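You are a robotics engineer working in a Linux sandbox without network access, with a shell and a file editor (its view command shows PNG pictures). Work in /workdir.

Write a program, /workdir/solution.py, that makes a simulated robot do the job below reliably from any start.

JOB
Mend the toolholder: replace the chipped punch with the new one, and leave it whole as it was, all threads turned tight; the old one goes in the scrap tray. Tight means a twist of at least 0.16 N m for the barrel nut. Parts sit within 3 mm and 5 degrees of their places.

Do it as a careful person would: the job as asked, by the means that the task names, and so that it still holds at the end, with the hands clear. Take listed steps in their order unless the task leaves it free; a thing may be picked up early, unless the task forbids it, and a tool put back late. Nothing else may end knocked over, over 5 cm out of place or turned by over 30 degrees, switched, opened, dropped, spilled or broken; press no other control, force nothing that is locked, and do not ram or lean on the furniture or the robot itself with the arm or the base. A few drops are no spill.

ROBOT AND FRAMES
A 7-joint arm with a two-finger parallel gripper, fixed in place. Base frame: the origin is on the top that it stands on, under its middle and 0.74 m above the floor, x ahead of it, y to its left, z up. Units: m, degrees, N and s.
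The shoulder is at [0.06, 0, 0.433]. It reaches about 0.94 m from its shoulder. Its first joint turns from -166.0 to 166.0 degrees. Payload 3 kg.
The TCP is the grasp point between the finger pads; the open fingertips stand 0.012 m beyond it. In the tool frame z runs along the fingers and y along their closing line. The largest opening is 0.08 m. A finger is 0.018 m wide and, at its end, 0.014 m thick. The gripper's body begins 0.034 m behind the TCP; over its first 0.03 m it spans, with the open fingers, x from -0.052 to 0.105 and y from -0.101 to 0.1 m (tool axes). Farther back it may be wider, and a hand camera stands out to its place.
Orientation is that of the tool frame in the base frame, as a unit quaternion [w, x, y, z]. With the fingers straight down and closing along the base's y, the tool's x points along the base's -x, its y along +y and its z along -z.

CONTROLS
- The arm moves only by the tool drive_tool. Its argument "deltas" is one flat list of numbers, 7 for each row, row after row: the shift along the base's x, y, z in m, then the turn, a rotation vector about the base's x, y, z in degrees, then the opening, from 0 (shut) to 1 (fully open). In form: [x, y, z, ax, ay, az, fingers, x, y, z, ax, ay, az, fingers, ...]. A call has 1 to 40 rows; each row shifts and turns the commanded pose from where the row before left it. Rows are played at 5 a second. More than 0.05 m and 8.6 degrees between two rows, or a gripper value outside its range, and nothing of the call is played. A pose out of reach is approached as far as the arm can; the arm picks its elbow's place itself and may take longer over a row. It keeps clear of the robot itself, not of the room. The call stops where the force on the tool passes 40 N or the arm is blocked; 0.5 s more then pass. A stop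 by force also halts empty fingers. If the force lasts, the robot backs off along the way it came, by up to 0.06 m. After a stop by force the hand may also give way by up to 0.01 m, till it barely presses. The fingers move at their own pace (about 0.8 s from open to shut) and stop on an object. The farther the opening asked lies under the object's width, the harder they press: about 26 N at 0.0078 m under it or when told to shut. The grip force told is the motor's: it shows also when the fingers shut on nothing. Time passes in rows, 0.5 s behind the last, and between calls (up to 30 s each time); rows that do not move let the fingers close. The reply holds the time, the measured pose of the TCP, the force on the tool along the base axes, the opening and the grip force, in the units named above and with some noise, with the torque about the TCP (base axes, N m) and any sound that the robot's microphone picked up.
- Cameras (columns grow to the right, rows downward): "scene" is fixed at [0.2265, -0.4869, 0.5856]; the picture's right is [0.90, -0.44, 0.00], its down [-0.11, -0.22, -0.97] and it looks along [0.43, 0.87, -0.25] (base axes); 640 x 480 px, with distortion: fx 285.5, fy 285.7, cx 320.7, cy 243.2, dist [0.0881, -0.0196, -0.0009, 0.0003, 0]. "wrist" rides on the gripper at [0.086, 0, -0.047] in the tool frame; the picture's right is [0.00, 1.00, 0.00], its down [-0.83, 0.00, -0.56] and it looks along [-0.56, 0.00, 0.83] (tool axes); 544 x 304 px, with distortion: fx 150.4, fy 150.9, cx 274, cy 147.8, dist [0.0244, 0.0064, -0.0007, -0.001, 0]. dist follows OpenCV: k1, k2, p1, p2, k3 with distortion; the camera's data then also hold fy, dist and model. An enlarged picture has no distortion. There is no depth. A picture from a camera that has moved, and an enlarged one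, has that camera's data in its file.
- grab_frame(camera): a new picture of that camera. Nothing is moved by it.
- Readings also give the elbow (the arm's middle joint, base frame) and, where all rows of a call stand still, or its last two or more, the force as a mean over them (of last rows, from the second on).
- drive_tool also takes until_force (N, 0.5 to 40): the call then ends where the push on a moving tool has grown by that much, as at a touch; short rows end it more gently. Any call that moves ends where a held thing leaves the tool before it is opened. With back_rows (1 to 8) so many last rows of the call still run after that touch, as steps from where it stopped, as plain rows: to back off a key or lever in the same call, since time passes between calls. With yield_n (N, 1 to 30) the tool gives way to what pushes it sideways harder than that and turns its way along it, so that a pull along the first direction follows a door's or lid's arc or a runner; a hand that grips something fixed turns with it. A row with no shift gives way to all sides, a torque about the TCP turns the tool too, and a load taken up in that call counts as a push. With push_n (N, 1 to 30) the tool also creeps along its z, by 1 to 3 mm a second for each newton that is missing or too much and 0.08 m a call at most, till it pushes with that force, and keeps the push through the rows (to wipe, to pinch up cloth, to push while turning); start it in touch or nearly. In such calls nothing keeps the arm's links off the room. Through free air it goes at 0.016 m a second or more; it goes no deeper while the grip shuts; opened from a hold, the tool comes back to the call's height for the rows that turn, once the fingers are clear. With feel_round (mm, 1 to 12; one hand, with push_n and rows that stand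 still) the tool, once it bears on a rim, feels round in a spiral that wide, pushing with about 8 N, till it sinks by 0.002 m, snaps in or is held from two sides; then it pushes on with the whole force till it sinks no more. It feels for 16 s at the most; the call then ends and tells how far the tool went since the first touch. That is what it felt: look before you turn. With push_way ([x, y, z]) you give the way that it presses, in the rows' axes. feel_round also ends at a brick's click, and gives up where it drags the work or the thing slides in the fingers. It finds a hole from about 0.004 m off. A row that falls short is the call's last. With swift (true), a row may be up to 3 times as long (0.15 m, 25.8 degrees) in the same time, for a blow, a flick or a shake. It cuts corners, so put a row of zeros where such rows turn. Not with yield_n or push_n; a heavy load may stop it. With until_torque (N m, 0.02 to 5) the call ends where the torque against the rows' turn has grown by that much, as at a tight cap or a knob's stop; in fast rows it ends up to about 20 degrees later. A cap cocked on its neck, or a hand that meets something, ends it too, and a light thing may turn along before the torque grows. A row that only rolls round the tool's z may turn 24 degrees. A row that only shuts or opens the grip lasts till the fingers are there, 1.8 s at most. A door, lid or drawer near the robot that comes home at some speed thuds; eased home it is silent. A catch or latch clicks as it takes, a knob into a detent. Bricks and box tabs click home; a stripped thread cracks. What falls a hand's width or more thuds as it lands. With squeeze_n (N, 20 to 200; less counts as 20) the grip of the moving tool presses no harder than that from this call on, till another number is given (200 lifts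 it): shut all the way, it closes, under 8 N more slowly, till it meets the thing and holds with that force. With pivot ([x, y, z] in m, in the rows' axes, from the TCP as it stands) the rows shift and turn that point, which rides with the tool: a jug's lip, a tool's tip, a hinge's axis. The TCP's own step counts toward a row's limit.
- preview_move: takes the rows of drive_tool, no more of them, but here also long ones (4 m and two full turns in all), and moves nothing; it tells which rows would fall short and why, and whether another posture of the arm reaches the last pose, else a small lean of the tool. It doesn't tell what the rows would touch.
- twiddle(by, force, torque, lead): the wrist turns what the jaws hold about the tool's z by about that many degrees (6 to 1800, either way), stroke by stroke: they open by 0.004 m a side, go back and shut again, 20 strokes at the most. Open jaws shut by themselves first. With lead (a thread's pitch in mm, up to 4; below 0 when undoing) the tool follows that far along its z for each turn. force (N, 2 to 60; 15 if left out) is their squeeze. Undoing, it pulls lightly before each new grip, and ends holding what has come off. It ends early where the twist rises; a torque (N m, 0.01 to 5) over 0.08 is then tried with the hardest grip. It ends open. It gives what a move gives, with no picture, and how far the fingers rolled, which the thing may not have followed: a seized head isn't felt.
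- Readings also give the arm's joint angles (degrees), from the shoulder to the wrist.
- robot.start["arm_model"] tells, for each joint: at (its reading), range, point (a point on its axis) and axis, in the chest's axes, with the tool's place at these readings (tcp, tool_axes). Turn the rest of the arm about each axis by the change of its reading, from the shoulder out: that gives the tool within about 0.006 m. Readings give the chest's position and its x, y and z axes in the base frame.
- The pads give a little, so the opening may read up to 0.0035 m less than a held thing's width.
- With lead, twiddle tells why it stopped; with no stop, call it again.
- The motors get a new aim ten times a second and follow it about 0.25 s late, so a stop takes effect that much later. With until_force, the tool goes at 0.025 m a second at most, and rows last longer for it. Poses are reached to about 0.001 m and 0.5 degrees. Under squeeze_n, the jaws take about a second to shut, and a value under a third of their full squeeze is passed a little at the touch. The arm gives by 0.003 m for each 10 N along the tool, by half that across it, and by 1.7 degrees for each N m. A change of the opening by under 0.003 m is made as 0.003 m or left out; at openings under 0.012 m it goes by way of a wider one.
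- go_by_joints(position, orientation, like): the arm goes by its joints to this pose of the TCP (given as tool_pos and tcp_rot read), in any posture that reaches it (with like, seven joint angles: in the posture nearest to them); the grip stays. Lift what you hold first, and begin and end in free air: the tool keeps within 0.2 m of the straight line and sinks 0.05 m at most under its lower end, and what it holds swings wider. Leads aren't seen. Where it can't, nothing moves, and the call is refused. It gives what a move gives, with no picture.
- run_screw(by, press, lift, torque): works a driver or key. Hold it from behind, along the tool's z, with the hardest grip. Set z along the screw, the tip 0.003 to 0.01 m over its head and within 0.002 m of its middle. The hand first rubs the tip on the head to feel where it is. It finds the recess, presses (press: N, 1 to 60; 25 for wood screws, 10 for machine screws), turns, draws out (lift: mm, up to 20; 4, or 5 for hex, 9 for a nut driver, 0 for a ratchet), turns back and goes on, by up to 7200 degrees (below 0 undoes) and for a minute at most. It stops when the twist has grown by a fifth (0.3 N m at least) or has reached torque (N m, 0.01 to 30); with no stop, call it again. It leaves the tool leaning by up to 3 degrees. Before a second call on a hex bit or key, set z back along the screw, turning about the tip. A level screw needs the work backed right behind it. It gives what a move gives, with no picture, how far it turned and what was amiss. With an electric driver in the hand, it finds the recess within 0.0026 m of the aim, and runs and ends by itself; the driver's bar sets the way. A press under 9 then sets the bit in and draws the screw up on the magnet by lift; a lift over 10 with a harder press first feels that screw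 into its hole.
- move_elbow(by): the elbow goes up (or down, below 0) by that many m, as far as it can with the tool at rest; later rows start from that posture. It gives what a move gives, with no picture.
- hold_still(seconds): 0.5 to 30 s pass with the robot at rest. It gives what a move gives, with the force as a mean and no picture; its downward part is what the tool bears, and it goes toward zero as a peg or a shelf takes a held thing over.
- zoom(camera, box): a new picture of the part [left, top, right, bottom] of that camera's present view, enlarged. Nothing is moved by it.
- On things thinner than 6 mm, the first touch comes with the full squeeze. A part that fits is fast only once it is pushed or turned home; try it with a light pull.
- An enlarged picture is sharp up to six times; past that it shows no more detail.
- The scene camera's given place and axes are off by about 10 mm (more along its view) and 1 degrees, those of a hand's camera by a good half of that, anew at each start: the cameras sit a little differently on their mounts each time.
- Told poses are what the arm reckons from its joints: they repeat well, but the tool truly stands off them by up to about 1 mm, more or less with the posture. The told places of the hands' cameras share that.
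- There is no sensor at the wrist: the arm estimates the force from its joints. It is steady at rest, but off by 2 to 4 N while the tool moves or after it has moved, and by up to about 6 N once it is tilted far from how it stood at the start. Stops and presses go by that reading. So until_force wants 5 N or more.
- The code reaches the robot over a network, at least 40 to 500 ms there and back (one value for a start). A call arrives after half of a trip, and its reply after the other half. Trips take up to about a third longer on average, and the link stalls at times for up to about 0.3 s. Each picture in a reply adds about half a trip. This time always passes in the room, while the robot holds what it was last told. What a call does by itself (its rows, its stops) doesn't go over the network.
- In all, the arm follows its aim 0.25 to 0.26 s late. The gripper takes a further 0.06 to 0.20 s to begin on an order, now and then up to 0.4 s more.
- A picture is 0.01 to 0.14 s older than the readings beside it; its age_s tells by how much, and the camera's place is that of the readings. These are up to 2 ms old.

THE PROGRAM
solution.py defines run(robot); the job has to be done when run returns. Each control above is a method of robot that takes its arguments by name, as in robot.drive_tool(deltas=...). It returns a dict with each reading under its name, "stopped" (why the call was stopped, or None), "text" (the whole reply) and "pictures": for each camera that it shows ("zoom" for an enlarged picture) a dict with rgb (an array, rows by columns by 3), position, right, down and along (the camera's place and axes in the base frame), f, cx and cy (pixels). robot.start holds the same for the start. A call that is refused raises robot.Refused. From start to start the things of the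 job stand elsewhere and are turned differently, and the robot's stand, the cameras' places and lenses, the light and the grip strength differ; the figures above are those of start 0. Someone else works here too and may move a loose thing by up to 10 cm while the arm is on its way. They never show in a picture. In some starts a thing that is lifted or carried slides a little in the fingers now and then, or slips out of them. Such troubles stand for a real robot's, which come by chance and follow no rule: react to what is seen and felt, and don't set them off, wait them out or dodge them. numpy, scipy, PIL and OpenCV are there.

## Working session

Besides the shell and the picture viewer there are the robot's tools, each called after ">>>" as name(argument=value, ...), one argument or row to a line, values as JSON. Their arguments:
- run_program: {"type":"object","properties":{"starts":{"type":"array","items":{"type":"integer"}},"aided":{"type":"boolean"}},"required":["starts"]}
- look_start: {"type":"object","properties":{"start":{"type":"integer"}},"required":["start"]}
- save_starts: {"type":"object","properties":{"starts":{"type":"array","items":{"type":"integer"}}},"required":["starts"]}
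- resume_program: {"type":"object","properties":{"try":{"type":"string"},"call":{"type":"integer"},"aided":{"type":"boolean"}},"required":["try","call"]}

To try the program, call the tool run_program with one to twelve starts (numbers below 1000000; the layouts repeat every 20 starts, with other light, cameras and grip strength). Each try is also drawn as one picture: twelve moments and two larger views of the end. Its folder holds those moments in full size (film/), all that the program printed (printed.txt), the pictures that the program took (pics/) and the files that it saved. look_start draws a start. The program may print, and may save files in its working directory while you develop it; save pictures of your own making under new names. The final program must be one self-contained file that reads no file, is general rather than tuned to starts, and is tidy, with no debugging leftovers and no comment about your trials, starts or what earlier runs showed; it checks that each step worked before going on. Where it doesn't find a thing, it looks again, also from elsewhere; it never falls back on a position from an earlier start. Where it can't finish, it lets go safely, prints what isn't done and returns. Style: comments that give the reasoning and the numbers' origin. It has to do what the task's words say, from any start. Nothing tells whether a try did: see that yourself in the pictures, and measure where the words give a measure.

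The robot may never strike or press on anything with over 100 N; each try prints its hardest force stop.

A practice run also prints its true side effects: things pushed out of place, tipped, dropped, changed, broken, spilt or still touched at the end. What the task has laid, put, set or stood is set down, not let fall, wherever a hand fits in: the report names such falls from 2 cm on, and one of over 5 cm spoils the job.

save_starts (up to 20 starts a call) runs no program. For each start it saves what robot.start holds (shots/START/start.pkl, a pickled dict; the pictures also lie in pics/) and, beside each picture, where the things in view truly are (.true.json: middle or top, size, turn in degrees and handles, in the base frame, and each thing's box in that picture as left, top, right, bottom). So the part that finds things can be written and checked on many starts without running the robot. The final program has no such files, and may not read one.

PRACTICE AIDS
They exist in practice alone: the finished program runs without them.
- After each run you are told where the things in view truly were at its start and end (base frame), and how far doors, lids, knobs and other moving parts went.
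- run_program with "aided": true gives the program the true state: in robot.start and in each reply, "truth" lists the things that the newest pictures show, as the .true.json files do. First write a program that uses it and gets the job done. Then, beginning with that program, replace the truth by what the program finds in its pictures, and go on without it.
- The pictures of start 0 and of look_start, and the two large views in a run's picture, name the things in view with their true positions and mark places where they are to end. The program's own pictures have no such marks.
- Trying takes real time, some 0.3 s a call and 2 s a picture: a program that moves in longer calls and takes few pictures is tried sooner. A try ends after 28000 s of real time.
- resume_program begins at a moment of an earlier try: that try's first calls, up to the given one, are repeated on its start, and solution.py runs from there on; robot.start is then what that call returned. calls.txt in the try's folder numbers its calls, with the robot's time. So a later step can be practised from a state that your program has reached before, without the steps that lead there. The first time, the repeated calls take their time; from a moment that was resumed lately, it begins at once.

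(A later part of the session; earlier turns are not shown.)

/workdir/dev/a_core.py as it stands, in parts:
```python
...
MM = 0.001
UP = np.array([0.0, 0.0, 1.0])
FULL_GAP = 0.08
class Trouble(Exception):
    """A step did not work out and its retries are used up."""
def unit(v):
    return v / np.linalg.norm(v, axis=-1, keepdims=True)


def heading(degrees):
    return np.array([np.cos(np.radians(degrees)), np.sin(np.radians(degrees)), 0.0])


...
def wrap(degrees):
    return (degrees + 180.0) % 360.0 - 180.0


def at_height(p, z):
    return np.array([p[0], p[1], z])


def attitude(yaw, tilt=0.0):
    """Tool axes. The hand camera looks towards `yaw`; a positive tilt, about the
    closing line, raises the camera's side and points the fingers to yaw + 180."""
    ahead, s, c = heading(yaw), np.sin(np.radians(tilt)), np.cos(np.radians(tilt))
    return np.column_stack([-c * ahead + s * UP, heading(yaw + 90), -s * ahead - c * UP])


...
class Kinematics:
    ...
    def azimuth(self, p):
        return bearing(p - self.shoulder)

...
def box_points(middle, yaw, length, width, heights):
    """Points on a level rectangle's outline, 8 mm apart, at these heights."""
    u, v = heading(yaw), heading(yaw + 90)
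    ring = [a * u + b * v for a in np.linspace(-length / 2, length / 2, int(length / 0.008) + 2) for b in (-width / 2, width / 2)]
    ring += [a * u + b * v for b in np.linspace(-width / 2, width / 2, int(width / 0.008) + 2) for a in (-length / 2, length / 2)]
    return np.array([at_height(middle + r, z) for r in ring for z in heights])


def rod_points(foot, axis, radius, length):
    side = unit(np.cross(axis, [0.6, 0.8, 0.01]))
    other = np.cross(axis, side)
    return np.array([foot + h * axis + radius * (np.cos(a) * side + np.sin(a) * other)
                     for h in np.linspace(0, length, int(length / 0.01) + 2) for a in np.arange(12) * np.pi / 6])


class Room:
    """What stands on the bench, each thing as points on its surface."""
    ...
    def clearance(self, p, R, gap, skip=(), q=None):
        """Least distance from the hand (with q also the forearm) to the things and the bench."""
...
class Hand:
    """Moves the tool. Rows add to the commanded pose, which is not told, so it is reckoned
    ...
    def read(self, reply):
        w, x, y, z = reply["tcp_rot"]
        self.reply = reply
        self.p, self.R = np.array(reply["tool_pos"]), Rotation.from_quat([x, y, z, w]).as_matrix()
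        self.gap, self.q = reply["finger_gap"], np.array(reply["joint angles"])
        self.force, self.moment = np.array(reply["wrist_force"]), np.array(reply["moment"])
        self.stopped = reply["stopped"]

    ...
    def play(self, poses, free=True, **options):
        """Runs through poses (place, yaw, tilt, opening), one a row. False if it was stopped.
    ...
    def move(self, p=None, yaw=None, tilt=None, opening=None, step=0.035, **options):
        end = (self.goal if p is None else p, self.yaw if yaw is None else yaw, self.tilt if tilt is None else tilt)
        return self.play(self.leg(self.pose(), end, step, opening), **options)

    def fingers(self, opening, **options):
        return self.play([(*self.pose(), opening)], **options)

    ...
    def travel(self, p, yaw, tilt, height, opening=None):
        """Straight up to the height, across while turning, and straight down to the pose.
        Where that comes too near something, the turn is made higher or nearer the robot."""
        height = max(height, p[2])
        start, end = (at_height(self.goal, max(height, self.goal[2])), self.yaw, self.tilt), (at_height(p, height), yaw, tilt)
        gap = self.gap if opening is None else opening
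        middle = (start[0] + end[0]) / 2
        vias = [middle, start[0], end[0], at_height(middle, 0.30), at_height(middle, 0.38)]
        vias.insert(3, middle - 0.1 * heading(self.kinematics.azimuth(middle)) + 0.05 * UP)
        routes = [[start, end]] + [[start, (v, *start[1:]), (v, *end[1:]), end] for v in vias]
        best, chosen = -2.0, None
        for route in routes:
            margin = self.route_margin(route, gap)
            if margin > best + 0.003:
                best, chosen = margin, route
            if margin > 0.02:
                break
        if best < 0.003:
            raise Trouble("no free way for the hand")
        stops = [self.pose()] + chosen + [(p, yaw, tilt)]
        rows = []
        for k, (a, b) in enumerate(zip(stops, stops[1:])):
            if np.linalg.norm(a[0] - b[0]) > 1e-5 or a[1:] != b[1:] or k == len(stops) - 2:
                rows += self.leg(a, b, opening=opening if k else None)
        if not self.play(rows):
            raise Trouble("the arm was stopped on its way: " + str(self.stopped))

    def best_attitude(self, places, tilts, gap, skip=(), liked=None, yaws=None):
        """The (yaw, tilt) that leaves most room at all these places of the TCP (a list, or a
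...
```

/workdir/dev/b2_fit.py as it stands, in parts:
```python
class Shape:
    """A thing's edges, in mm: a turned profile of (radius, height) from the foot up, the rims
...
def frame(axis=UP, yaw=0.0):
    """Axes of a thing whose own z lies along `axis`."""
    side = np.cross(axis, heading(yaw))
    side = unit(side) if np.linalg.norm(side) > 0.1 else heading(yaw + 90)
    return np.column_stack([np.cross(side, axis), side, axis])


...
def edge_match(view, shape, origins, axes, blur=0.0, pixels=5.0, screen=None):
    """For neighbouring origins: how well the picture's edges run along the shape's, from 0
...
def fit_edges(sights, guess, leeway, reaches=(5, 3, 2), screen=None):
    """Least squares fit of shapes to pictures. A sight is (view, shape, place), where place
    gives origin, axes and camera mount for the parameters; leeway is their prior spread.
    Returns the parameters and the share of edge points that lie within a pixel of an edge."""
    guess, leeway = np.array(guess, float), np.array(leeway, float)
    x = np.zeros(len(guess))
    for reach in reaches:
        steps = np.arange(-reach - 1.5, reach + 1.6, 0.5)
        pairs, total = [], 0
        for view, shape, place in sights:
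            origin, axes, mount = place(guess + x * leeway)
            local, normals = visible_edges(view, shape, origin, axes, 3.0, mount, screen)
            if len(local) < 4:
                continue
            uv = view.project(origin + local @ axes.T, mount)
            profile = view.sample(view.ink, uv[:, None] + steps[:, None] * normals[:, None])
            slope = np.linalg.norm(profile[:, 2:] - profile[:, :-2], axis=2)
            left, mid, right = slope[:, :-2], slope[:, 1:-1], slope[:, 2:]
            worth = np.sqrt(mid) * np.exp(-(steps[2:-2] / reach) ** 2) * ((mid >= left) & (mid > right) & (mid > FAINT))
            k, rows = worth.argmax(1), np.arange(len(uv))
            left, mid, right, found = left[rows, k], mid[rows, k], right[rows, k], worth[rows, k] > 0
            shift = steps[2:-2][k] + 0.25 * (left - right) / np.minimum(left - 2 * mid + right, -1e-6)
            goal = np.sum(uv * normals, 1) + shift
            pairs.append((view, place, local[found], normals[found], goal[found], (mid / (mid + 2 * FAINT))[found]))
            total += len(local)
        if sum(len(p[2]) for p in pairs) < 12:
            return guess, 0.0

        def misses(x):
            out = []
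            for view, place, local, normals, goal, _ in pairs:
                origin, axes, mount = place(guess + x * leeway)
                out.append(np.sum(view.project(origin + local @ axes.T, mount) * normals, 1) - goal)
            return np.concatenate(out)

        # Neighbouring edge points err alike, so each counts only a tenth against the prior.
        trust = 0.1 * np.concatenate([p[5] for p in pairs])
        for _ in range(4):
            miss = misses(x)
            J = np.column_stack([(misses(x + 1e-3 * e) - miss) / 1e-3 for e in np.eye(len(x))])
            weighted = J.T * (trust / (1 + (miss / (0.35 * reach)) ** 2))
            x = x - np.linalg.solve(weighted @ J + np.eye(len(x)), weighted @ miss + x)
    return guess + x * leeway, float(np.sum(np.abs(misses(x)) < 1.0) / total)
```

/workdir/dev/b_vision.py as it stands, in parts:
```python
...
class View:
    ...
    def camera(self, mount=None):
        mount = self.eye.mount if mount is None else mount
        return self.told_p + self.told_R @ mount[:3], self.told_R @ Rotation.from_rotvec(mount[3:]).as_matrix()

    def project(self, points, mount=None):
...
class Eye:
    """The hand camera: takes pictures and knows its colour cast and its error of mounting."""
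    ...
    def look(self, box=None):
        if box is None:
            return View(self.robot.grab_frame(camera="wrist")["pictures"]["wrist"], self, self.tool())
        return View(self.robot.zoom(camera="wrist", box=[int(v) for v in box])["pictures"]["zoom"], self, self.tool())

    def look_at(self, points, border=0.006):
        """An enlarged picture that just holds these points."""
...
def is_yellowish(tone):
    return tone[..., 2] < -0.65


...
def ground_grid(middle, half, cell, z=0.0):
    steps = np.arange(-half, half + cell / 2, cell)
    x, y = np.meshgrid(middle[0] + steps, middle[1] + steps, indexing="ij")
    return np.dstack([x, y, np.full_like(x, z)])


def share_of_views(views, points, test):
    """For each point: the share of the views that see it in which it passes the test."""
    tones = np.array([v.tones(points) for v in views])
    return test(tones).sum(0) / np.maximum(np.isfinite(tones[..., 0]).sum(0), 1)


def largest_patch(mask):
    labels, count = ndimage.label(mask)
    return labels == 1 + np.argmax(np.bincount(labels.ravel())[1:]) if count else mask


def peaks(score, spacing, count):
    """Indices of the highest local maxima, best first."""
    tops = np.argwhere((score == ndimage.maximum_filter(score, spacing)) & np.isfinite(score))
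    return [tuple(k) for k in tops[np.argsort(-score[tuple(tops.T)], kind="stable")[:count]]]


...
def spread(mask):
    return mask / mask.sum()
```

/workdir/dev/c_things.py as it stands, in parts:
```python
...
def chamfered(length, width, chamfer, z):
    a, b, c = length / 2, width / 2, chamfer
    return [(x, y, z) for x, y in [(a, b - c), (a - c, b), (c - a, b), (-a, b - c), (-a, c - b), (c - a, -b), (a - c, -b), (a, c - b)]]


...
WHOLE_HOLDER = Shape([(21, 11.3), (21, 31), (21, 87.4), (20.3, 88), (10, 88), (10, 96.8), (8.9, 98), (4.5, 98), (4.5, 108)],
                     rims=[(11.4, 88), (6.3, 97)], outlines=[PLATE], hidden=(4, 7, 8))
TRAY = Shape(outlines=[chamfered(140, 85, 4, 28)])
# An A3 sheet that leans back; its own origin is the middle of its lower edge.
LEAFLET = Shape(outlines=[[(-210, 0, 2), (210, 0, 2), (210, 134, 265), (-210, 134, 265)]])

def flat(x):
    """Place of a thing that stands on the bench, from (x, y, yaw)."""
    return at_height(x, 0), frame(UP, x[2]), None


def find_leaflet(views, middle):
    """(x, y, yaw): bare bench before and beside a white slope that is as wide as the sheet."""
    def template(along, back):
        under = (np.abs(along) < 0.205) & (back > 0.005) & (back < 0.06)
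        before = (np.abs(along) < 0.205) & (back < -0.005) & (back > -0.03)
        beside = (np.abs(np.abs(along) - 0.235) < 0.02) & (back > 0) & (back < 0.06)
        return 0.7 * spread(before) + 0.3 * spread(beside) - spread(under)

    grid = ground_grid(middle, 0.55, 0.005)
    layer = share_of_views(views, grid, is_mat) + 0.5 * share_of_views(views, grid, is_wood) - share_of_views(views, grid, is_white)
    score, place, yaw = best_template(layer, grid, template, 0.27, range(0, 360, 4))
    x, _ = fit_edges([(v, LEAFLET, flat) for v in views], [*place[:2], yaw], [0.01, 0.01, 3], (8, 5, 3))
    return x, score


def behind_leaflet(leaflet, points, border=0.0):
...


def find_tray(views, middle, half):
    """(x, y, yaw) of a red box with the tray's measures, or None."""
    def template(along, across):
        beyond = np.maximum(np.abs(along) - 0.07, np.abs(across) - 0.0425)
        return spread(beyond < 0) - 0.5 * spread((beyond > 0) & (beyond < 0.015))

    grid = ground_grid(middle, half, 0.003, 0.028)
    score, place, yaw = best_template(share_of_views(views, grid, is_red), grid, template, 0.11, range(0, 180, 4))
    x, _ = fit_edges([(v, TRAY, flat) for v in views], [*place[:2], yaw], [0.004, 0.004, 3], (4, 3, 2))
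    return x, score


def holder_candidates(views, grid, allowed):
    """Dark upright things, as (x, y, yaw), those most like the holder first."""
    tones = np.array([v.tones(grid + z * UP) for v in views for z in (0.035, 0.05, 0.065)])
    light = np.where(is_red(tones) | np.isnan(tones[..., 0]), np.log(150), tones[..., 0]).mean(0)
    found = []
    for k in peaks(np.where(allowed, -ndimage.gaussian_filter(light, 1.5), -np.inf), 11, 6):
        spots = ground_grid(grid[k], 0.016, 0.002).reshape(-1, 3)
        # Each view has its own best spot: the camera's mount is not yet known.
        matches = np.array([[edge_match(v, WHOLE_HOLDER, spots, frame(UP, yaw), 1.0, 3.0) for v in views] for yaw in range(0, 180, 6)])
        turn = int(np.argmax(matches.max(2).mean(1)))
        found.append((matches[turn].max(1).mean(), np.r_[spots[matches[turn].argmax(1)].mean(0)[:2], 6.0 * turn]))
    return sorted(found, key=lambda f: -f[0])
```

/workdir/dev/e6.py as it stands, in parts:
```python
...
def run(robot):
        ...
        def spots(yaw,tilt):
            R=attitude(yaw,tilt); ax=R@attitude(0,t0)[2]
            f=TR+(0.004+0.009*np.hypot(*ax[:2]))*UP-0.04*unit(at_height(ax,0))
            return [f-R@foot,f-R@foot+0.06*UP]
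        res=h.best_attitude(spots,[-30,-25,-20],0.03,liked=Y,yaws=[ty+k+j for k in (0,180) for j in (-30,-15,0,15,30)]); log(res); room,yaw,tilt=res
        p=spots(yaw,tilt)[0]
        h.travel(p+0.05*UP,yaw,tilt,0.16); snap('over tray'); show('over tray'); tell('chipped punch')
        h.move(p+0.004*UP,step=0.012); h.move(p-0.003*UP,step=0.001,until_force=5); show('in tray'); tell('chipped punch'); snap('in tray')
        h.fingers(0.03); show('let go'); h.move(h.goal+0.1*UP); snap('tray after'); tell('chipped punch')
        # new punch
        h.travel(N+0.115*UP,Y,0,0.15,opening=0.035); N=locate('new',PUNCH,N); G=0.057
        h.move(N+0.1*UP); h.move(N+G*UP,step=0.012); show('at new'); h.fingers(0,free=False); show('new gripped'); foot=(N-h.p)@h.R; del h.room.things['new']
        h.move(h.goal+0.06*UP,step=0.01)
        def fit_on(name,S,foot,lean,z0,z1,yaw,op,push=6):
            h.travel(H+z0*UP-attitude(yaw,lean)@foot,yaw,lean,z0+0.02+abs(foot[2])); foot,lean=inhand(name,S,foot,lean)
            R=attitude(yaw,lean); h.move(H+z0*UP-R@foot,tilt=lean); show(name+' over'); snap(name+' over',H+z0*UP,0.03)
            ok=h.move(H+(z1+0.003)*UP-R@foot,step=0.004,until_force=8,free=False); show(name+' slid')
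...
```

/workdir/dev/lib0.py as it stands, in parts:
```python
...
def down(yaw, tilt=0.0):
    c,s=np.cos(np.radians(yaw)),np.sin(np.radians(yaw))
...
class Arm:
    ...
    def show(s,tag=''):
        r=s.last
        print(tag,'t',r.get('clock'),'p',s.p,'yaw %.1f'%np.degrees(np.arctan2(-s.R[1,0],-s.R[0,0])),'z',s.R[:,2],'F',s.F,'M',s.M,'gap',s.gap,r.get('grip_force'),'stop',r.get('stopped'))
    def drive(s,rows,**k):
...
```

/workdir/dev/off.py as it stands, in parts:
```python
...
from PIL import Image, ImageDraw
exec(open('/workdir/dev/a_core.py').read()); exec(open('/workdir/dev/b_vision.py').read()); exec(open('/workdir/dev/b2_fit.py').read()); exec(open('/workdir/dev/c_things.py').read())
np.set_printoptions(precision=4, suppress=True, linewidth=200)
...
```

View /tmp/a.png

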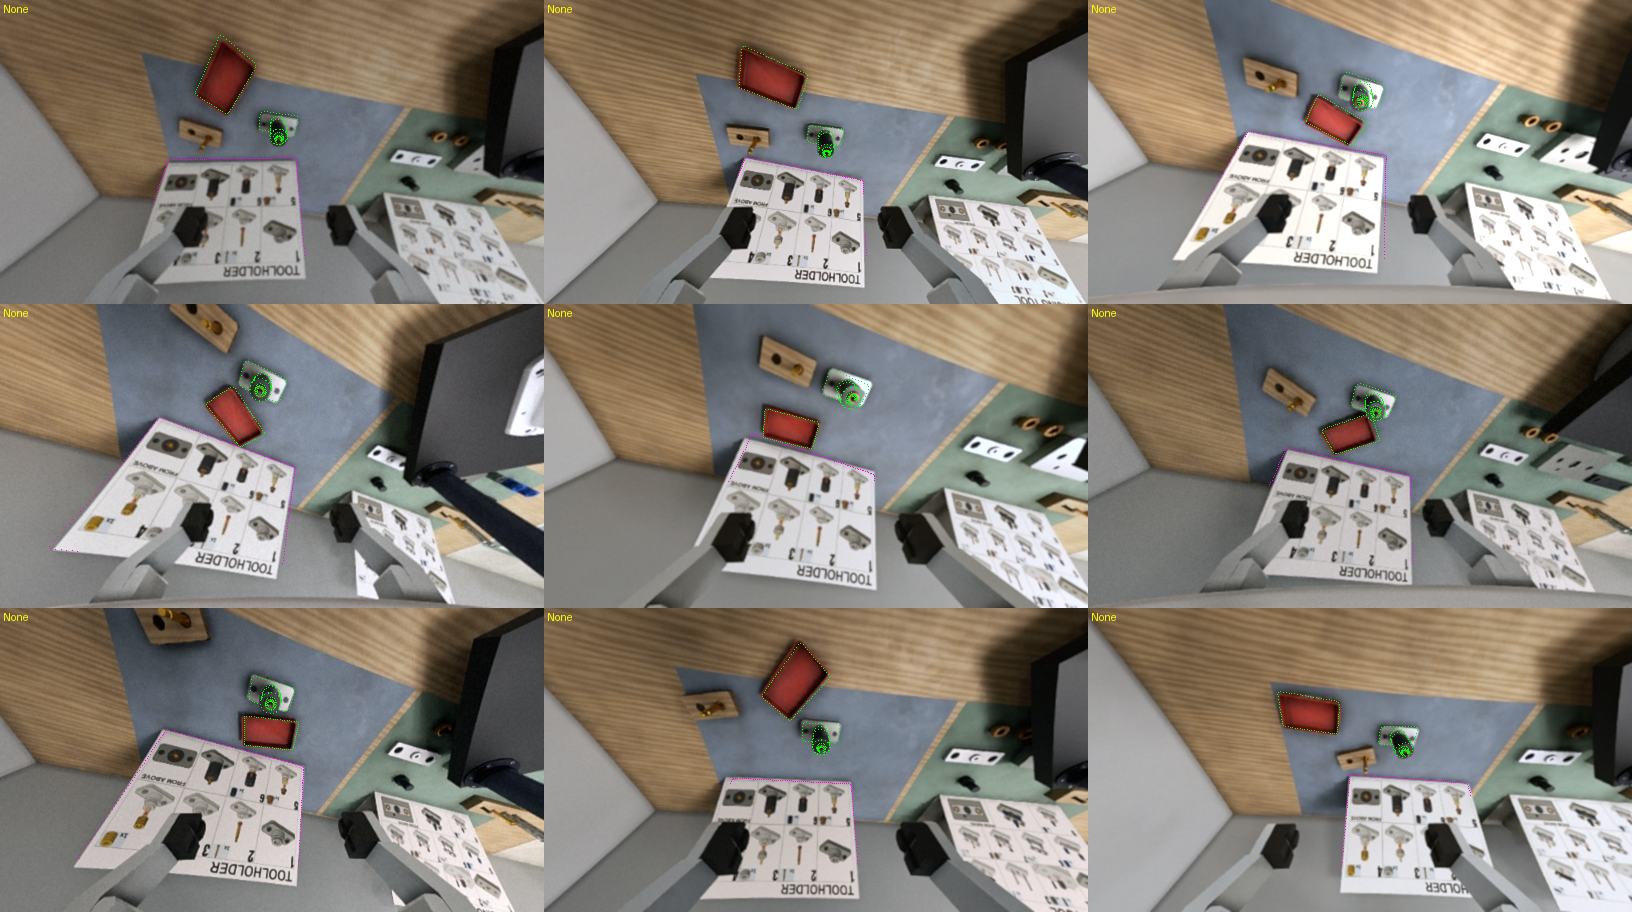

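```bash
cd /workdir && python3 - <<'E'
s=open('dev/c_things.py').read()
s=s.replace('''    x, _ = fit_edges([(v, LEAFLET, flat) for v in views], [*place[:2], yaw], [0.01, 0.01, 3], (8, 5, 3))
    return x, score
''','''    # A perfect match scores 2.
    return fit_edges([(v, LEAFLET, flat) for v in views], [*place[:2], yaw], [0.01, 0.01, 3], (8, 5, 3)) if score > 0.9 else None
''').replace('''    x, _ = fit_edges([(v, TRAY, flat) for v in views], [*place[:2], yaw], [0.004, 0.004, 3], (4, 3, 2))
    return x, score
''','''    return fit_edges([(v, TRAY, flat) for v in views], [*place[:2], yaw], [0.004, 0.004, 3], (4, 3, 2)) if score > 0.5 else None
''').replace("    return sorted(found, key=lambda f: -f[0])","    return [x for match, x in sorted(found, key=lambda f: -f[0]) if match > 0.3]")
s=s.replace('''TRAY = Shape''','''BLOCK = Shape(outlines=[chamfered(110, 56, 4, 22)])
TRAY = Shape''')
s=s.replace('''def flat(x):''','''PUNCH = [(9, 0), (9, 8), (6, 8), (6, 64), (4.5, 65.6), (4.5, 79), (3.7, 80)]
PUNCH_TIP = 0.111  # its height in the holder
BLOCK_FLOOR = 0.010  # height of the new punch's foot in its block
PITCH = 0.002
THREAD_TURN = 1080  # degrees from the thread's start to its end


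class Part:
    """A turned part: its width where it is gripped, the height of its foot in the holder,
    how far above the foot the TCP grips, and the tilts of the hand that suit it."""

    def __init__(self, name, shape, colour, width, seat, grip, tilts):
        self.name, self.shape, self.colour, self.tilts = name, shape, colour, tilts
        self.width, self.seat, self.grip = width * MM, seat * MM, grip * MM
        self.opening = self.width + 0.016
        self.foot, self.axis, self.fitted = None, UP, False

    def outline(self, foot, axis, border=0.0):
        return rod_points(foot - border * axis, axis, self.shape.radius + border, self.shape.height + 2 * border)


def toolholder_parts():
    """The palm is 34 mm behind the TCP and the punch stands 58 mm out of the collar, so the
    low parts are gripped with the hand tilted. The nose is gripped just above its flange."""
    return [Part("barrel nut", Shape([(21, 0), (21, 56.4), (20.3, 57)], [(10.5, 56)]), is_colourless, 42, 31, 50, [0]),
            Part("stripper nose", Shape([(14, 0), (14, 4.2), (13.3, 5), (10, 5), (10, 19.8), (8.9, 21)], [(6.3, 20)], hidden=(2,)),
                 is_yellowish, 20, 77, 18.5, [0]),
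            Part("stripper spring", Shape([(13, 0), (13, 24)], [(6.5, 24)]), is_yellowish, 26, 53, 19, [45]),
            Part("punch collar", Shape([(15, 0), (15, 13.4), (14.4, 14)], [(6.25, 13.2)], hidden=(2,)), is_colourless, 30, 39, 16, [45]),
            Part("chipped punch", Shape(PUNCH[:5] + [(4.5, 76)], hidden=(2, 5)), is_colourless, 12, 31, 50, [60, 52, 45, 35]),
            Part("new punch", Shape(PUNCH, hidden=(2,)), is_yellowish, 12, 31, 56, [0, -15, 15, 30, 45])]


def flat(x):''')
s+='''

def calibrate(views, guess):
    """The holder's (x, y, yaw) and the camera's mount, from views of it with the hand turned
    differently: an error of the mount turns with the hand, the holder does not."""
    def place(x):
        return at_height(x, 0), frame(UP, x[2]), x[3:]

    # The mount is off by about 6 mm and 0.6 degrees.
    prior, leeway = np.r_[guess, np.zeros(6)], np.array([0.01, 0.01, 4] + [0.005] * 3 + [0.011] * 3)
    spots = ground_grid(guess, 0.02, MM).reshape(-1, 3)
    seen = [v.project(spots[np.argmax(edge_match(v, WHOLE_HOLDER, spots, frame(UP, guess[2]), 2.0))] + 0.06 * UP) for v in views]

    def misses(x):
        pixels = [v.project(at_height(x, 0.06), x[3:]) - uv for v, uv in zip(views, seen)]
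        return np.r_[np.ravel(pixels) / 3, (x - prior) / leeway]

    rough = optimize.least_squares(misses, prior, x_scale=leeway, loss="soft_l1").x
    x = fit_edges([(v, WHOLE_HOLDER, place) for v in views], rough, leeway, (14, 9, 6, 4, 3, 2))
    return x[:3], x[3:]


def block_of(views, foot):
    """(x, y, yaw) of the block whose hole, 24 mm from its middle, holds the new punch."""
    options = [np.r_[(foot + 0.024 * heading(yaw))[:2], yaw] for yaw in range(0, 360, 4)]
    return max(options, key=lambda x: sum(edge_match(v, BLOCK, *flat(x)[:2], 2.0)[0] for v in views))


def standing_candidates(views, part, grid, allowed):
    """Feet of upright things of the part's colour and shape, the best match first."""
    colour = np.mean([share_of_views(views, grid + share * part.shape.height * UP, part.colour) for share in (0.4, 0.65, 0.9)], 0)
    cells = part.width / 3 / (grid[1, 0, 0] - grid[0, 0, 0])
    alone = ndimage.gaussian_filter(colour, cells) - ndimage.gaussian_filter(colour, 3 * cells)
    found = []
    for k in peaks(np.where(allowed, alone, -np.inf), 9, 8):
        spots = ground_grid(grid[k], 0.012, 0.001, grid[k][2]).reshape(-1, 3)
        match = np.mean([edge_match(v, part.shape, spots, np.eye(3), 1.0, 3.0) for v in views], 0)
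        found.append((match.max() * (0.5 + 0.5 * colour[k]), spots[match.argmax()]))
    note("candidates", part.name, [(round(float(m), 2), f[:2].round(3)) for m, f in found])
    return [foot for match, foot in sorted(found, key=lambda f: -f[0]) if match > 0.2]


def likeness(view, part, foot, axis, screen=None):
    """How well edges and colour say that the part is there, 0 to 1."""
    body = foot + np.linspace(0.25, 0.85, 5)[:, None] * part.shape.height * axis
    across = unit(np.cross(axis, view.camera()[0] - foot))
    tones = view.tones(np.vstack([body + side * 0.33 * part.width * across for side in (-1, 1)]))
    # Bare steel mirrors its surroundings, so of a grey part it is only asked that it isn't yellow.
    fits = is_yellowish(tones) == (part.colour is is_yellowish)
    colour = fits[np.isfinite(tones[:, 0])].mean() if np.isfinite(tones).any() else 0.0
    return float(edge_match(view, part.shape, foot, frame(axis), 0.7, 3.0, screen)[0] * min(1.0, 0.3 + colour))
'''
open('dev/c_things.py','w').write(s)
s=open('dev/b2_fit.py').read()
s=s.replace("pairs, total = [], 0","pairs = []").replace("            total += len(local)\n","").replace("return guess, 0.0","return guess").replace("return guess + x * leeway, float(np.sum(np.abs(misses(x)) < 1.0) / total)","return guess + x * leeway")
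s=s.replace(''' their prior spread.
    Returns the parameters and the share of edge points that lie within a pixel of an edge."""''',''' their prior spread.
    Edges are sought within each of the reaches (pixels) in turn."""''')
open('dev/b2_fit.py','w').write(s)
s=open('dev/a_core.py').read()
s=s.replace('''        if not self.play(rows):
            raise Trouble("the arm was stopped on its way: " + str(self.stopped))''','''        if not self.play(rows):
            raise Trouble("the arm was stopped on its way (%s)" % self.stopped)''')
open('dev/a_core.py','w').write(s)
E
cat > dev/d_job.py <<'E'


# ---------------------------------------------------------------- the job

SURE = 0.42  # likeness: parts in their place give 0.55 and more, chance about 0.25
CARRY = PUNCH_TIP + 0.014  # whatever is carried stays above this
TIGHT = 0.16


class Job:
    def __init__(self, robot):
        self.hand = Hand(robot)
        self.eye = Eye(robot, self.hand)
        self.room = self.hand.room
        self.parts = toolholder_parts()
        self.nut, self.nose, self.spring, self.collar, self.old, self.new = self.parts
        self.held = None  # the part in the fingers,
        self.held_foot, self.lean = None, 0.0  # its foot in tool axes, the tilt that holds it upright

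    # ------------------------------------------------------------ finding the work

    def survey(self):
        """Finds mat, leaflet, tray, holder and new punch from above the leaflet's height."""
        hand, eye = self.hand, self.eye
        hand.move(at_height(hand.p, 0.42), opening=FULL_GAP)
        az, around = hand.kinematics.azimuth(hand.p), []
        for turn in (-55, 45, 145):
            hand.move(yaw=az + turn)
            around.append(keep("pan", eye.look()))
        grid = ground_grid(hand.p, 0.7, 0.005)
        mat = largest_patch(ndimage.binary_opening(share_of_views(around, grid, is_mat) > 0.5, iterations=3))
        if not mat.any():
            raise Trouble("no work mat in sight")
        focus, tray = grid[mat].mean(0), find_tray(around, grid[mat].mean(0), 0.5)
        focus = focus if tray is None else (focus + at_height(tray, 0)) / 2
        az, self.wide, self.near = hand.kinematics.azimuth(focus), [], []
        for turns, back in (((70, 15, -40), 0.1), ((-10, 45, 110), 0.03), ((95, 55, 0), 0.18)):
            for turn in turns:
                hand.move(at_height(focus, 0.35) - back * heading(az + turn), az + turn)
                self.wide.append(keep("wide", eye.look()))
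                self.near.append(keep("near", eye.look_at(ground_grid(focus, 0.13, 0.13).reshape(-1, 3))))
            if self.holder_found(focus) and self.new_punch_found():
                return
        raise Trouble("holder, tray or new punch not found")

    def map_bench(self, middle):
        """Leaflet, tray and mat as the survey's views show them. False if one is missing."""
        leaflet, tray = find_leaflet(self.wide, middle), find_tray(self.wide, middle, 0.4)
        if leaflet is None or tray is None:
            return False
        self.leaflet = leaflet
        sheet = np.array([(x, 0.134 * up, 0.265 * up) for x in np.linspace(-0.21, 0.21, 29) for up in np.linspace(0, 1, 21)])
        self.room.things["leaflet"] = at_height(leaflet, 0) + sheet @ frame(UP, leaflet[2]).T
        self.note_tray(tray)
        self.grid = ground_grid(middle, 0.55, 0.005)
        self.mat = largest_patch(ndimage.binary_opening(share_of_views(self.wide, self.grid, is_mat) > 0.5, iterations=2))
        self.off_mat = ndimage.distance_transform_edt(~self.mat) * 0.005
        # Whatever is beside the mat and is not bare bench counts as 0.1 m high.
        strange = ndimage.binary_opening(share_of_views(self.wide, self.grid, is_bare) < 0.3, iterations=2)
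        strange &= ~behind_leaflet(leaflet, self.grid, 0.03) & (np.linalg.norm(self.grid - at_height(tray, 0), axis=2) > 0.11)
        strange &= ~ndimage.binary_dilation(ndimage.binary_fill_holes(ndimage.binary_closing(self.mat, iterations=8)))
        rim = (strange & ~ndimage.binary_erosion(strange) & (self.off_mat < 0.2))
        self.room.things["beyond"] = np.vstack([self.grid[rim][::3] + z * UP for z in (0.02, 0.06, 0.1)])
        return True

    def holder_found(self, focus):
        """Finds the holder, looks at it closely and calibrates the camera on it."""
        hand, eye = self.hand, self.eye
        if self.nut.fitted:
            return True
        if not self.map_bench(focus):
            return False
        allowed = (self.off_mat < 0.06) & ~behind_leaflet(self.leaflet, self.grid, 0.03)
        for guess in holder_candidates(self.near, self.grid, allowed)[:2]:
            place, views = at_height(guess, 0), []
            self.facing = hand.kinematics.azimuth(place) + 45
            for turn, height in ((0, 0.20), (-75, 0.14), (0, 0.14), (75, 0.14)):
                hand.travel(place + height * UP, self.facing + turn, 0, height)
                views.append(keep("cal", eye.look_at(rod_points(place, UP, 0.04, 0.1))))
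            holder, eye.mount = calibrate(views, guess)
            matches = [edge_match(v, WHOLE_HOLDER, *flat(holder)[:2], 0.7)[0] for v in views]
            note("holder", holder, eye.mount, matches)
            if min(matches) > 0.3:
                eye.doubt, self.holder, self.holder_yaw = 0.002, at_height(holder, 0), holder[2]
                self.room.things["plate"] = box_points(self.holder, holder[2], 0.104, 0.058, [0.01, 0.02])
                self.room.things["boss"] = rod_points(self.holder, UP, 0.021, 0.039)
                for part in self.parts[:5]:
                    self.note_fitted(part)
                return self.map_bench(self.holder)
            eye.mount = np.zeros(6)
        return False

    def new_punch_found(self):
        grid = ground_grid(self.holder, 0.35, 0.003, BLOCK_FLOOR)
        allowed = ~behind_leaflet(self.leaflet, grid, 0.02) & (np.linalg.norm(grid - self.holder, axis=2) > 0.05)
        for foot in standing_candidates(self.wide + self.near, self.new, grid, allowed)[:1]:
            self.note_loose(self.new, foot)
            self.note_block(self.wide + self.near)
            return True
        return False

    def note_tray(self, tray):
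        self.tray = tray
        self.room.things["tray"] = box_points(tray, tray[2], 0.14, 0.085, [0.014, 0.028])
        note("tray", tray)

    def note_block(self, views):
        block = block_of(views, self.new.foot)
        self.room.things["block"] = box_points(block, block[2], 0.11, 0.056, [0.011, 0.022])
        note("block", block)

    def note_loose(self, part, foot, axis=UP):
        part.foot, part.axis, part.fitted = foot, axis, False
        self.room.things[part.name] = part.outline(foot, axis)

    def note_fitted(self, part):
        self.note_loose(part, self.holder + part.seat * UP)
        part.fitted = True

    def stack(self):
        """Names of what stands on the holder's axis: the fingers are meant to be near these."""
        return ["boss"] + [part.name for part in self.parts if part.fitted]

    def choose_parking(self):
        """A spot on the bare mat for each part. The last off is the first on again, so each
        only has to keep out of the hand's way for those that come off after it."""
        hand = self.hand
        spots = self.grid[::2, ::2][ndimage.binary_erosion(self.mat, iterations=8)[::2, ::2]]
        cost = np.linalg.norm(spots - self.holder, axis=1)
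        for thing in (self.tray, self.new.foot):
            cost += 2 * np.maximum(0.2 - np.linalg.norm(spots - at_height(thing, 0), axis=1), 0)
        self.parking, poses = {}, []
        for part in (self.collar, self.spring, self.nose, self.nut):
            at_holder = [self.holder + (part.seat + part.grip) * UP]
            poses.append((at_holder[0], attitude(*self.plan(at_holder, part, self.stack()))))
            for spot in spots[np.argsort(cost)]:
                if any(np.linalg.norm(spot - other) < 0.065 for other in self.parking.values()):
                    continue
                alone = Room(hand.kinematics)
                alone.things[part.name] = part.outline(spot, UP)
                if min(alone.clearance(p, R, FULL_GAP / 2) for p, R in poses) < 0.0135:
                    continue
                best = hand.best_attitude([spot + part.grip * UP], part.tilts, part.opening, yaws=range(0, 360, 20))
                if best is not None and best[0] > 0.0135:
                    self.parking[part] = spot
                    poses.append((spot + part.grip * UP, attitude(*best[1:])))
                    note("parking", part.name, spot, best)
                    break
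            else:
                raise Trouble("no room on the mat for the " + part.name)

    # ------------------------------------------------------------ handling

    def plan(self, places, part, skip, tilts=None, yaws=None):
        """Yaw and tilt of the hand for handling the part at these places of the TCP."""
        best = self.hand.best_attitude(places, part.tilts if tilts is None else tilts, part.opening, skip, self.hand.yaw, yaws)
        if best is None:
            raise Trouble("no room for the hand at the " + part.name)
        return best[1:]

    def held_axis(self, lean=None):
        """The held part's axis in tool axes."""
        return attitude(0, self.lean if lean is None else lean)[2]

    def carry(self, p, yaw, tilt, opening=None):
        """Travels so high that fingertips and held part pass over the punch's tip."""
        below = 0.016
        if self.held:
            points = self.held.outline(self.held_foot, self.held_axis())
            below = max(below, *(-(points @ attitude(0, t)[2]).min() for t in np.linspace(self.hand.tilt, tilt, 7)))
        self.hand.travel(p, yaw, tilt, CARRY + below, opening)

    def sight(self, part):
        """Looks closely where a loose part is thought to stand, and measures its place."""
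        view = keep(part.name + " at", self.eye.look_at(part.outline(part.foot, UP), 0.008))
        spots = ground_grid(part.foot, 0.008, 0.5 * MM, part.foot[2]).reshape(-1, 3)
        guess = spots[np.argmax(edge_match(view, part.shape, spots, np.eye(3), 2.0))]
        foot = fit_edges([(view, part.shape, lambda x: (x, np.eye(3), None))], guess, [2 * MM, 2 * MM, 0.5 * MM])
        like = likeness(view, part, foot, UP)
        note("sight", part.name, foot, "moved", (foot - part.foot) * 1000, "like %.2f" % like)
        if like > SURE:
            self.note_loose(part, at_height(foot, part.foot[2]))
        return like > SURE

    def search(self, part):
        """Looks for a loose part around the place where it last was."""
        hand, views = self.hand, []
        middle = at_height(part.foot, 0)
        az = hand.kinematics.azimuth(middle)
        for turn in (75, 15):
            hand.travel(middle + 0.26 * UP - 0.04 * heading(az + turn), az + turn, 0, 0.26, FULL_GAP)
            views.append(keep(part.name + " search", self.eye.look_at(ground_grid(middle, 0.13, 0.13).reshape(-1, 3))))
        grid = ground_grid(middle, 0.2, 0.003, part.foot[2])
        allowed = ~behind_leaflet(self.leaflet, grid, 0.005) & (np.linalg.norm(grid - self.holder, axis=2) > 0.03)
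        for foot in standing_candidates(views, part, grid, allowed)[:1]:
            self.note_loose(part, foot)
            if part is self.new:
                self.note_block(views)
            return
        raise Trouble("the %s is not to be seen" % part.name)

    def seen_fitted(self, part):
        """Whether a close look from where the hand is shows the part in its place in the holder."""
        seat = self.holder + part.seat * UP
        view = keep(part.name + " fitted", self.eye.look_at(part.outline(seat, UP)))
        foot = fit_edges([(view, part.shape, lambda x: (x, np.eye(3), None))], seat, [0.5 * MM, 0.5 * MM, 2 * MM], (8, 5, 3, 2))
        like = likeness(view, part, foot, UP)
        note("fitted", part.name, (foot - seat) * 1000, "like %.2f" % like)
        return like > 0.3 and np.linalg.norm(foot - seat) < 2.5 * MM

    def grip(self, part):
        """Goes down round a standing part and shuts the fingers on it."""
        hand = self.hand
        at, top = part.foot + part.grip * UP, PUNCH_TIP if part.fitted else part.foot[2] + part.shape.height
        yaw, tilt = self.plan([at], part, self.stack() if part.fitted else [part.name])
        self.carry(at_height(at, top + 0.032), yaw, tilt, part.opening)
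        if not (self.seen_fitted(part) if part.fitted else self.sight(part)):
            return False
        at = part.foot + part.grip * UP
        hand.move(at_height(at, top + 0.018))
        if hand.move(at, step=0.005, until_force=10):
            hand.fingers(0.0, free=False)
            note("gripped", part.name, hand.gap, hand.reply["grip_force"], (hand.p - at) * 1000)
            if abs(hand.gap - part.width) < 3 * MM:
                self.held, self.held_foot, self.lean = part, (part.foot - hand.p) @ hand.R, tilt
                return True
            hand.fingers(part.opening)
        hand.move(at_height(hand.goal, top + 0.03), step=0.012)
        return False

    def lift(self):
        """Draws the gripped part straight up, out of the holder or off its place."""
        hand, part = self.hand, self.held
        clear = CARRY if part.fitted and part is not self.old else part.foot[2] + 0.03
        done = hand.move(hand.goal + (clear - part.foot[2]) * UP, step=0.01, free=False)
        note("lifted", part.name, done, hand.stopped, hand.gap, hand.force)
        part.fitted = False
        self.room.things.pop(part.name)
        self.check_hold()

    def check_hold(self):
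        """Measures anew how the part sits in the fingers, since it may slide."""
        hand, part = self.hand, self.held
        if abs(hand.gap - part.width) > 4 * MM:
            raise Trouble("the %s slipped out" % part.name)

        def place(x):
            return hand.p + hand.R @ x[:3], frame(hand.R @ self.held_axis(x[3])), None

        guess = np.r_[self.held_foot, self.lean]
        view = keep(part.name + " held", self.eye.look_at(part.outline(place(guess)[0], place(guess)[1][:, 2]), 0.005))
        x = fit_edges([(view, part.shape, place)], guess, [2 * MM, MM, 2 * MM, 3], (14, 8, 5, 3, 2))
        like = likeness(view, part, place(x)[0], place(x)[1][:, 2])
        note("held", part.name, "foot", x[:3] * 1000, "change", (x - guess) * [1000, 1000, 1000, 1], "like %.2f" % like, "gap", hand.gap)
        if like > SURE:
            self.held_foot, self.lean = x[:3], float(x[3])

    def fetch(self, part):
        for _ in range(4):
            if self.grip(part):
                return self.lift()
            if not part.fitted:
                self.search(part)
        raise Trouble("the %s could not be gripped" % part.name)

    def foot_height(self):
        return (self.hand.p + self.hand.R @ self.held_foot)[2]

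    def lower_to_touch(self, p):
        """Lowers the TCP to about p, where the held part should bear. True if it does so there.
        The pads hold about 15 N along the part, and the force reading errs by up to 4 N."""
        hand = self.hand
        if hand.move(p + 0.003 * UP, step=0.004, until_force=8, free=False):
            hand.move(p - 0.005 * UP, step=MM, until_force=5, free=False)
        note("touch", self.held.name, (hand.p - p) * 1000, hand.stopped, hand.force)
        return hand.p[2] < p[2] + 2.5 * MM

    def let_go(self, rise):
        hand, part = self.hand, self.held
        hand.fingers(part.opening, free=False)
        self.held = None
        hand.move(at_height(hand.goal, rise), step=0.02)

    def hover(self, foot, gap, skip):
        """Brings the held part, upright, to stand `gap` above this place of its foot, measured
        there once more. Returns the place of the TCP that would put it down."""
        hand, part = self.hand, self.held
        for again in (False, True, True):
            yaw, tilt = self.plan(lambda yaw, tilt: [foot - attitude(yaw, tilt) @ self.held_foot], part, skip, [self.lean])
            p = foot - attitude(yaw, tilt) @ self.held_foot
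            if again and abs(yaw - hand.yaw) < 10 and np.linalg.norm(p + gap * UP - hand.goal) < 0.01:
                hand.move(p + gap * UP, yaw, tilt)
                return p
            self.carry(p + gap * UP, yaw, tilt)
            self.check_hold()
        raise Trouble("the %s keeps sliding in the fingers" % part.name)

    def park(self):
        part = self.held
        spot = self.parking[part]
        if not self.lower_to_touch(self.hover(spot, 0.012, [])):
            raise Trouble("something is in the way on the mat")
        self.let_go(part.shape.height + 0.032)
        self.note_loose(part, spot)
        self.sight(part)

    def put_on(self, seat):
        """Lowers the held part into the holder until its foot bears at this height."""
        hand, part = self.hand, self.held
        entry = self.collar.seat if part is self.new else PUNCH_TIP
        for shift in [(0, 0), (0, 0), (1, 0), (-1, 0), (0, 1), (0, -1)]:
            foot = self.holder + seat * UP + 1.2 * MM * np.r_[shift, 0]
            if self.lower_to_touch(self.hover(foot, entry - seat + 0.01, self.stack())):
                return
            hand.move(hand.goal + (entry + 0.01 - self.foot_height()) * UP, step=0.008, free=False)
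        raise Trouble("the %s does not go on" % part.name)

    def fit(self, part):
        self.fetch(part)
        self.put_on(part.seat)
        self.let_go(PUNCH_TIP + 0.032)
        self.note_fitted(part)
        if not self.seen_fitted(part):
            raise Trouble("the %s is not in its place" % part.name)

    def scrap(self):
        """Lays the chipped punch in the tray. It was gripped with the hand tilted, and tilting
        the other way brings it to within 25 degrees of level, its head on the tray's floor."""
        hand, eye = self.hand, self.eye

        def places(yaw, tilt):
            R = attitude(yaw, tilt)
            axis = R @ self.held_axis()
            foot = at_height(self.tray, 0.004 + 0.009 * np.hypot(*axis[:2])) - 0.04 * unit(at_height(axis, 0))
            return [foot - R @ self.held_foot + z * UP for z in (0, 0.06)]

        for _ in range(4):
            tilts = [t for t in self.lean - np.array([78, 72, 66, 60]) if t > -32]
            yaws = [self.tray[2] + end + skew for end in (0, 180) for skew in (0, -12, 12, -24, 24)]
            yaw, tilt = self.plan(places, self.old, [], tilts, yaws)
            self.carry(places(yaw, tilt)[1], yaw, tilt)
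            self.check_hold()
            tray = find_tray([keep("tray", eye.look())], self.tray, 0.22)
            if tray is None:
                raise Trouble("the tray is not to be seen")
            moved = np.linalg.norm(tray[:2] - self.tray[:2]) + MM * abs(wrap(2 * (tray[2] - self.tray[2]))) / 2
            self.note_tray(tray)
            if moved < 0.012:
                p = places(yaw, tilt)[0]
                hand.move(p + 0.03 * UP)
                if self.lower_to_touch(p):
                    self.let_go(0.14)
                    keep("tray after", eye.look())
                    return
        raise Trouble("the chipped punch could not be laid in the tray")

    # ------------------------------------------------------------ the thread

    def turn_nut(self, yaw, **options):
        """Turns the gripped nut with the hand, which follows the thread. Returns how far."""
        hand = self.hand
        first, z = hand.yaw, hand.goal[2]
        yaws = np.linspace(first, yaw, int(abs(yaw - first) / 22.6) + 2)[1:]
        hand.play([(at_height(self.holder, z + PITCH * (y - first) / 360), y, 0.0, 0.0) for y in yaws], free=False, **options)
        if hand.stopped:
            hand.goal = at_height(self.holder, z + PITCH * (hand.yaw - first) / 360)
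        return abs(hand.yaw - first)

    def regrip_nut(self, yaw):
        hand, p = self.hand, self.hand.goal
        yaws = np.linspace(hand.yaw, yaw, int(abs(yaw - hand.yaw) / 22.6) + 2)
        hand.play([(p, y, 0.0, self.nut.width + 0.011) for y in [*yaws, yaw]])
        hand.fingers(0.0, free=False)
        if abs(hand.gap - self.nut.width) > 3 * MM:
            raise Trouble("the nut is not between the fingers")

    def unscrew(self):
        """Half turns to the left; once the thread should be run out, a light pull tells."""
        hand, turned = self.hand, 0.0
        while turned < 3 * THREAD_TURN:
            self.regrip_nut(self.facing - 90)
            turned += self.turn_nut(self.facing + 90)
            note("unscrew", turned, hand.moment[2], hand.force, hand.stopped)
            if turned > THREAD_TURN:
                p = hand.goal
                if hand.move(p + 0.006 * UP, step=0.002, until_force=8, free=False):
                    self.nut.foot = self.holder + (self.nut.seat + PITCH * THREAD_TURN / 360 + 0.006) * UP
                    self.held_foot = (self.nut.foot - hand.p) @ hand.R
                    return
                hand.move(p, free=False)
        raise Trouble("the barrel nut does not come off")

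    def twist(self, steps):
        """Readings of the twist while tightening by small steps. One errs by 0.09 N m and
        stays so at rest, so only readings with a move between them can be averaged."""
        readings = []
        for _ in range(steps):
            self.turn_nut(self.hand.yaw - 2)
            readings.append(self.hand.moment[2])
        return readings

    def tighten(self):
        """Half turns to the right till the twist stands clearly above TIGHT. The pads slip at
        about twice that, which keeps the thread from harm."""
        hand, turned, idle = self.hand, 0.0, None
        while turned < 1.7 * THREAD_TURN:
            if hand.yaw < self.facing - 60:
                self.regrip_nut(self.facing + 90)
            turned += self.turn_nut(self.facing - 90, until_torque=0.3)
            note("tighten", turned, hand.moment[2], hand.force, hand.stopped)
            if idle is None:
                # The joints' own friction shows in the reading while the nut still runs freely.
                idle = np.mean(self.twist(10))
                turned += 20
            elif hand.stopped or hand.moment[2] > idle + 0.1:
                readings = self.twist(4)
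                if np.mean(readings) > idle + 0.1:
                    readings += self.twist(8)
                turned += 2 * len(readings)
                note("twist", turned, idle, np.mean(readings), readings)
                if len(readings) > 4 and np.mean(readings) - idle > TIGHT + 0.04:
                    return np.mean(readings) - idle
        raise Trouble("the barrel nut does not come tight")

    # ------------------------------------------------------------ the whole

    def mend(self):
        self.survey()
        self.choose_parking()
        if not self.grip(self.nut):
            raise Trouble("the nut could not be gripped")
        self.unscrew()
        self.lift()
        self.park()
        for part in (self.nose, self.spring, self.collar):
            self.fetch(part)
            self.park()
        self.fetch(self.old)
        self.scrap()
        for part in (self.new, self.collar, self.spring, self.nose):
            self.fit(part)
        self.fetch(self.nut)
        self.put_on(self.nut.seat + PITCH * THREAD_TURN / 360)
        twist = self.tighten()
        self.let_go(PUNCH_TIP + 0.032)
        self.note_fitted(self.nut)
        if not self.seen_fitted(self.nut):
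            raise Trouble("the nut is not down")
        self.hand.move(at_height(self.hand.goal, 0.25), opening=FULL_GAP)
        print("Done; nut tightened with %.2f N m." % twist)


def run(robot):
    job = Job(robot)
    try:
        job.mend()
    except Trouble as trouble:
        print("Not done:", trouble)
E
cat > dev/rec.py <<'E'


# ---- dev recording
import pickle, sys, traceback
np.set_printoptions(precision=4, suppress=True, linewidth=250, legacy='1.25')
SHOTS=[]; TRUTH={}; LOGF=open('log.txt','w'); STATE=dict(t=0,n=0)
def log(*a): print(*a,file=LOGF,flush=True)
def note(*a): log('%3d %5.1f'%(STATE['n'],STATE['t']),*[('%.4g'%x if isinstance(x,float) else x[:50] if isinstance(x,str) else np.array(x) if isinstance(x,list) and x and isinstance(x[0],float) else x) for x in a])
class Spy:
    def __init__(s,r): s._r=r; s.start=r.start; s.Refused=r.Refused; s.upd(r.start); 'wrist' in r.start['pictures'] or s.start['pictures'].update(s.grab_frame(camera='wrist')['pictures'])
    def upd(s,r):
        STATE['t']=r.get('clock',STATE['t'])
        if r.get('sound'): note('SOUND',r['sound'])
        if r.get('stopped') and 'changed by as much' not in r['stopped'] and 'torque grew' not in r['stopped']: log('      STOP',STATE,r['stopped'],r.get('finger_gap'),r.get('tool_pos'))
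        for t in r.get('truth') or []:
            o=TRUTH.get(t['name'])
            if o and 'centre' in t and t['name'] in('scrap tray','punch block','leaflet') and np.linalg.norm(np.subtract(o['centre'],t['centre']))>0.002: log('      MOVED',STATE,t['name'],o['centre'],o['yaw'],t['centre'],t['yaw'])
            TRUTH[t['name']]=t
    def __getattr__(s,n):
        f=getattr(s._r,n)
        def g(**k):
            STATE['n']+=1; r=f(**k); s.upd(r); return r
        return g
def raw(v):
    d={k:x for k,x in v.__dict__.items() if k not in('eye','tone','ink','fields')}; d['rgb']=np.round(d['rgb']*v.eye.cast).astype(np.uint8); d['cast']=v.eye.cast; d['mount']=v.eye.mount.copy(); return d
def keep(tag,v):
    SHOTS.append(dict(raw(v),tag=tag,truth=dict(TRUTH),call=STATE['n']))
    for n,t in TRUTH.items():
        if tag.startswith(n): log('          truth',n,t['centre'],'tilt',t.get('tilt'),'yaw',t['yaw'])
    return v
def dump(): pickle.dump(SHOTS,open('shots.pkl','wb'))
_run=run
def run(robot):
    robot=Spy(robot)
    try: _run(robot)
    finally:
        try: keep('last',Eye(robot,Hand(robot)).look())
        except Exception: pass
        dump()
E
cat > build.sh <<'E'
cd /workdir; cat dev/a_core.py dev/b_vision.py dev/b2_fit.py dev/c_things.py dev/d_job.py dev/rec.py > solution.py; python3 -m pyflakes solution.py 2>/dev/null | head; python3 -c "import ast;ast.parse(open('solution.py').read())"
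E
sh build.sh
cat >> dev/off.py <<'E'
def note(*a): print(*a)
def keep(t,v): return v
E
```

```text
(no output)
```

>>> run_program(
  starts=[5,10],
  aided=true,
)

```text
start 5: the program ran to its end; ended at 215 s after 126 calls; force stops 0; side effects: none; picture: runs/016_start5/film.png
truly, at the start (base frame, m): new punch middle [0.364, 0.806, 0.05], turned 45.0 degrees; stripper nose middle [0.254, 0.658, 0.088], turned 45.0 degrees; barrel nut middle [0.254, 0.658, 0.06], turned 45.0 degrees; chipped punch middle [0.254, 0.658, 0.071], turned 45.0 degrees; unit scrap top [0.22, 0.76, 0.004], turned 28.0 degrees
truly, at the end (base frame, m): new punch middle [0.364, 0.806, 0.05], turned 45.0 degrees; punch collar middle [0.254, 0.558, 0.007], turned 46.0 degrees; stripper spring middle [0.184, 0.557, 0.012], turned -16.0 degrees; stripper nose middle [0.083, 0.608, 0.011], turned 5.0 degrees; chipped punch middle [0.225, 0.764, 0.011], turned 93.0 degrees; unit scrap top [0.22, 0.76, 0.004], turned 28.0 degrees; scrap tray middle [0.22, 0.76, 0.014], turned 28.0 degrees; leaflet middle [0.102, 0.915, 0.133], turned 48.0 degrees; punch block middle [0.381, 0.823, 0.011], turned 45.0 degrees
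Not done: no room for the hand at the new punch

start 10: the program ran to its end; ended at 42 s after 25 calls; force stops 0; side effects: none; picture: runs/016_start10/film.png
truly, at the start (base frame, m): new punch middle [0.722, 0.333, 0.05], turned -19.0 degrees; stripper nose middle [0.545, 0.285, 0.088], turned 0.0 degrees; barrel nut middle [0.545, 0.285, 0.06], turned 0.0 degrees; chipped punch middle [0.545, 0.285, 0.071], turned 0.0 degrees; unit scrap top [0.579, 0.392, 0.004], turned 38.0 degrees; scrap tray middle [0.579, 0.392, 0.014], turned 38.0 degrees; leaflet middle [0.537, 0.596, 0.133], turned 1.0 degrees; punch block middle [0.744, 0.325, 0.011], turned -19.0 degrees
truly, at the end (base frame, m): new punch middle [0.722, 0.333, 0.05], turned -19.0 degrees; stripper nose middle [0.545, 0.285, 0.088], turned 0.0 degrees; barrel nut middle [0.545, 0.285, 0.06], turned 0.0 degrees; chipped punch middle [0.545, 0.285, 0.071], turned 0.0 degrees; unit scrap top [0.579, 0.392, 0.004], turned 38.0 degrees; scrap tray middle [0.579, 0.392, 0.014], turned 38.0 degrees; punch block middle [0.744, 0.325, 0.011], turned -19.0 degrees; leaflet middle [0.537, 0.596, 0.133], turned 1.0 degrees
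Not done: no room for the hand at the punch collar
```

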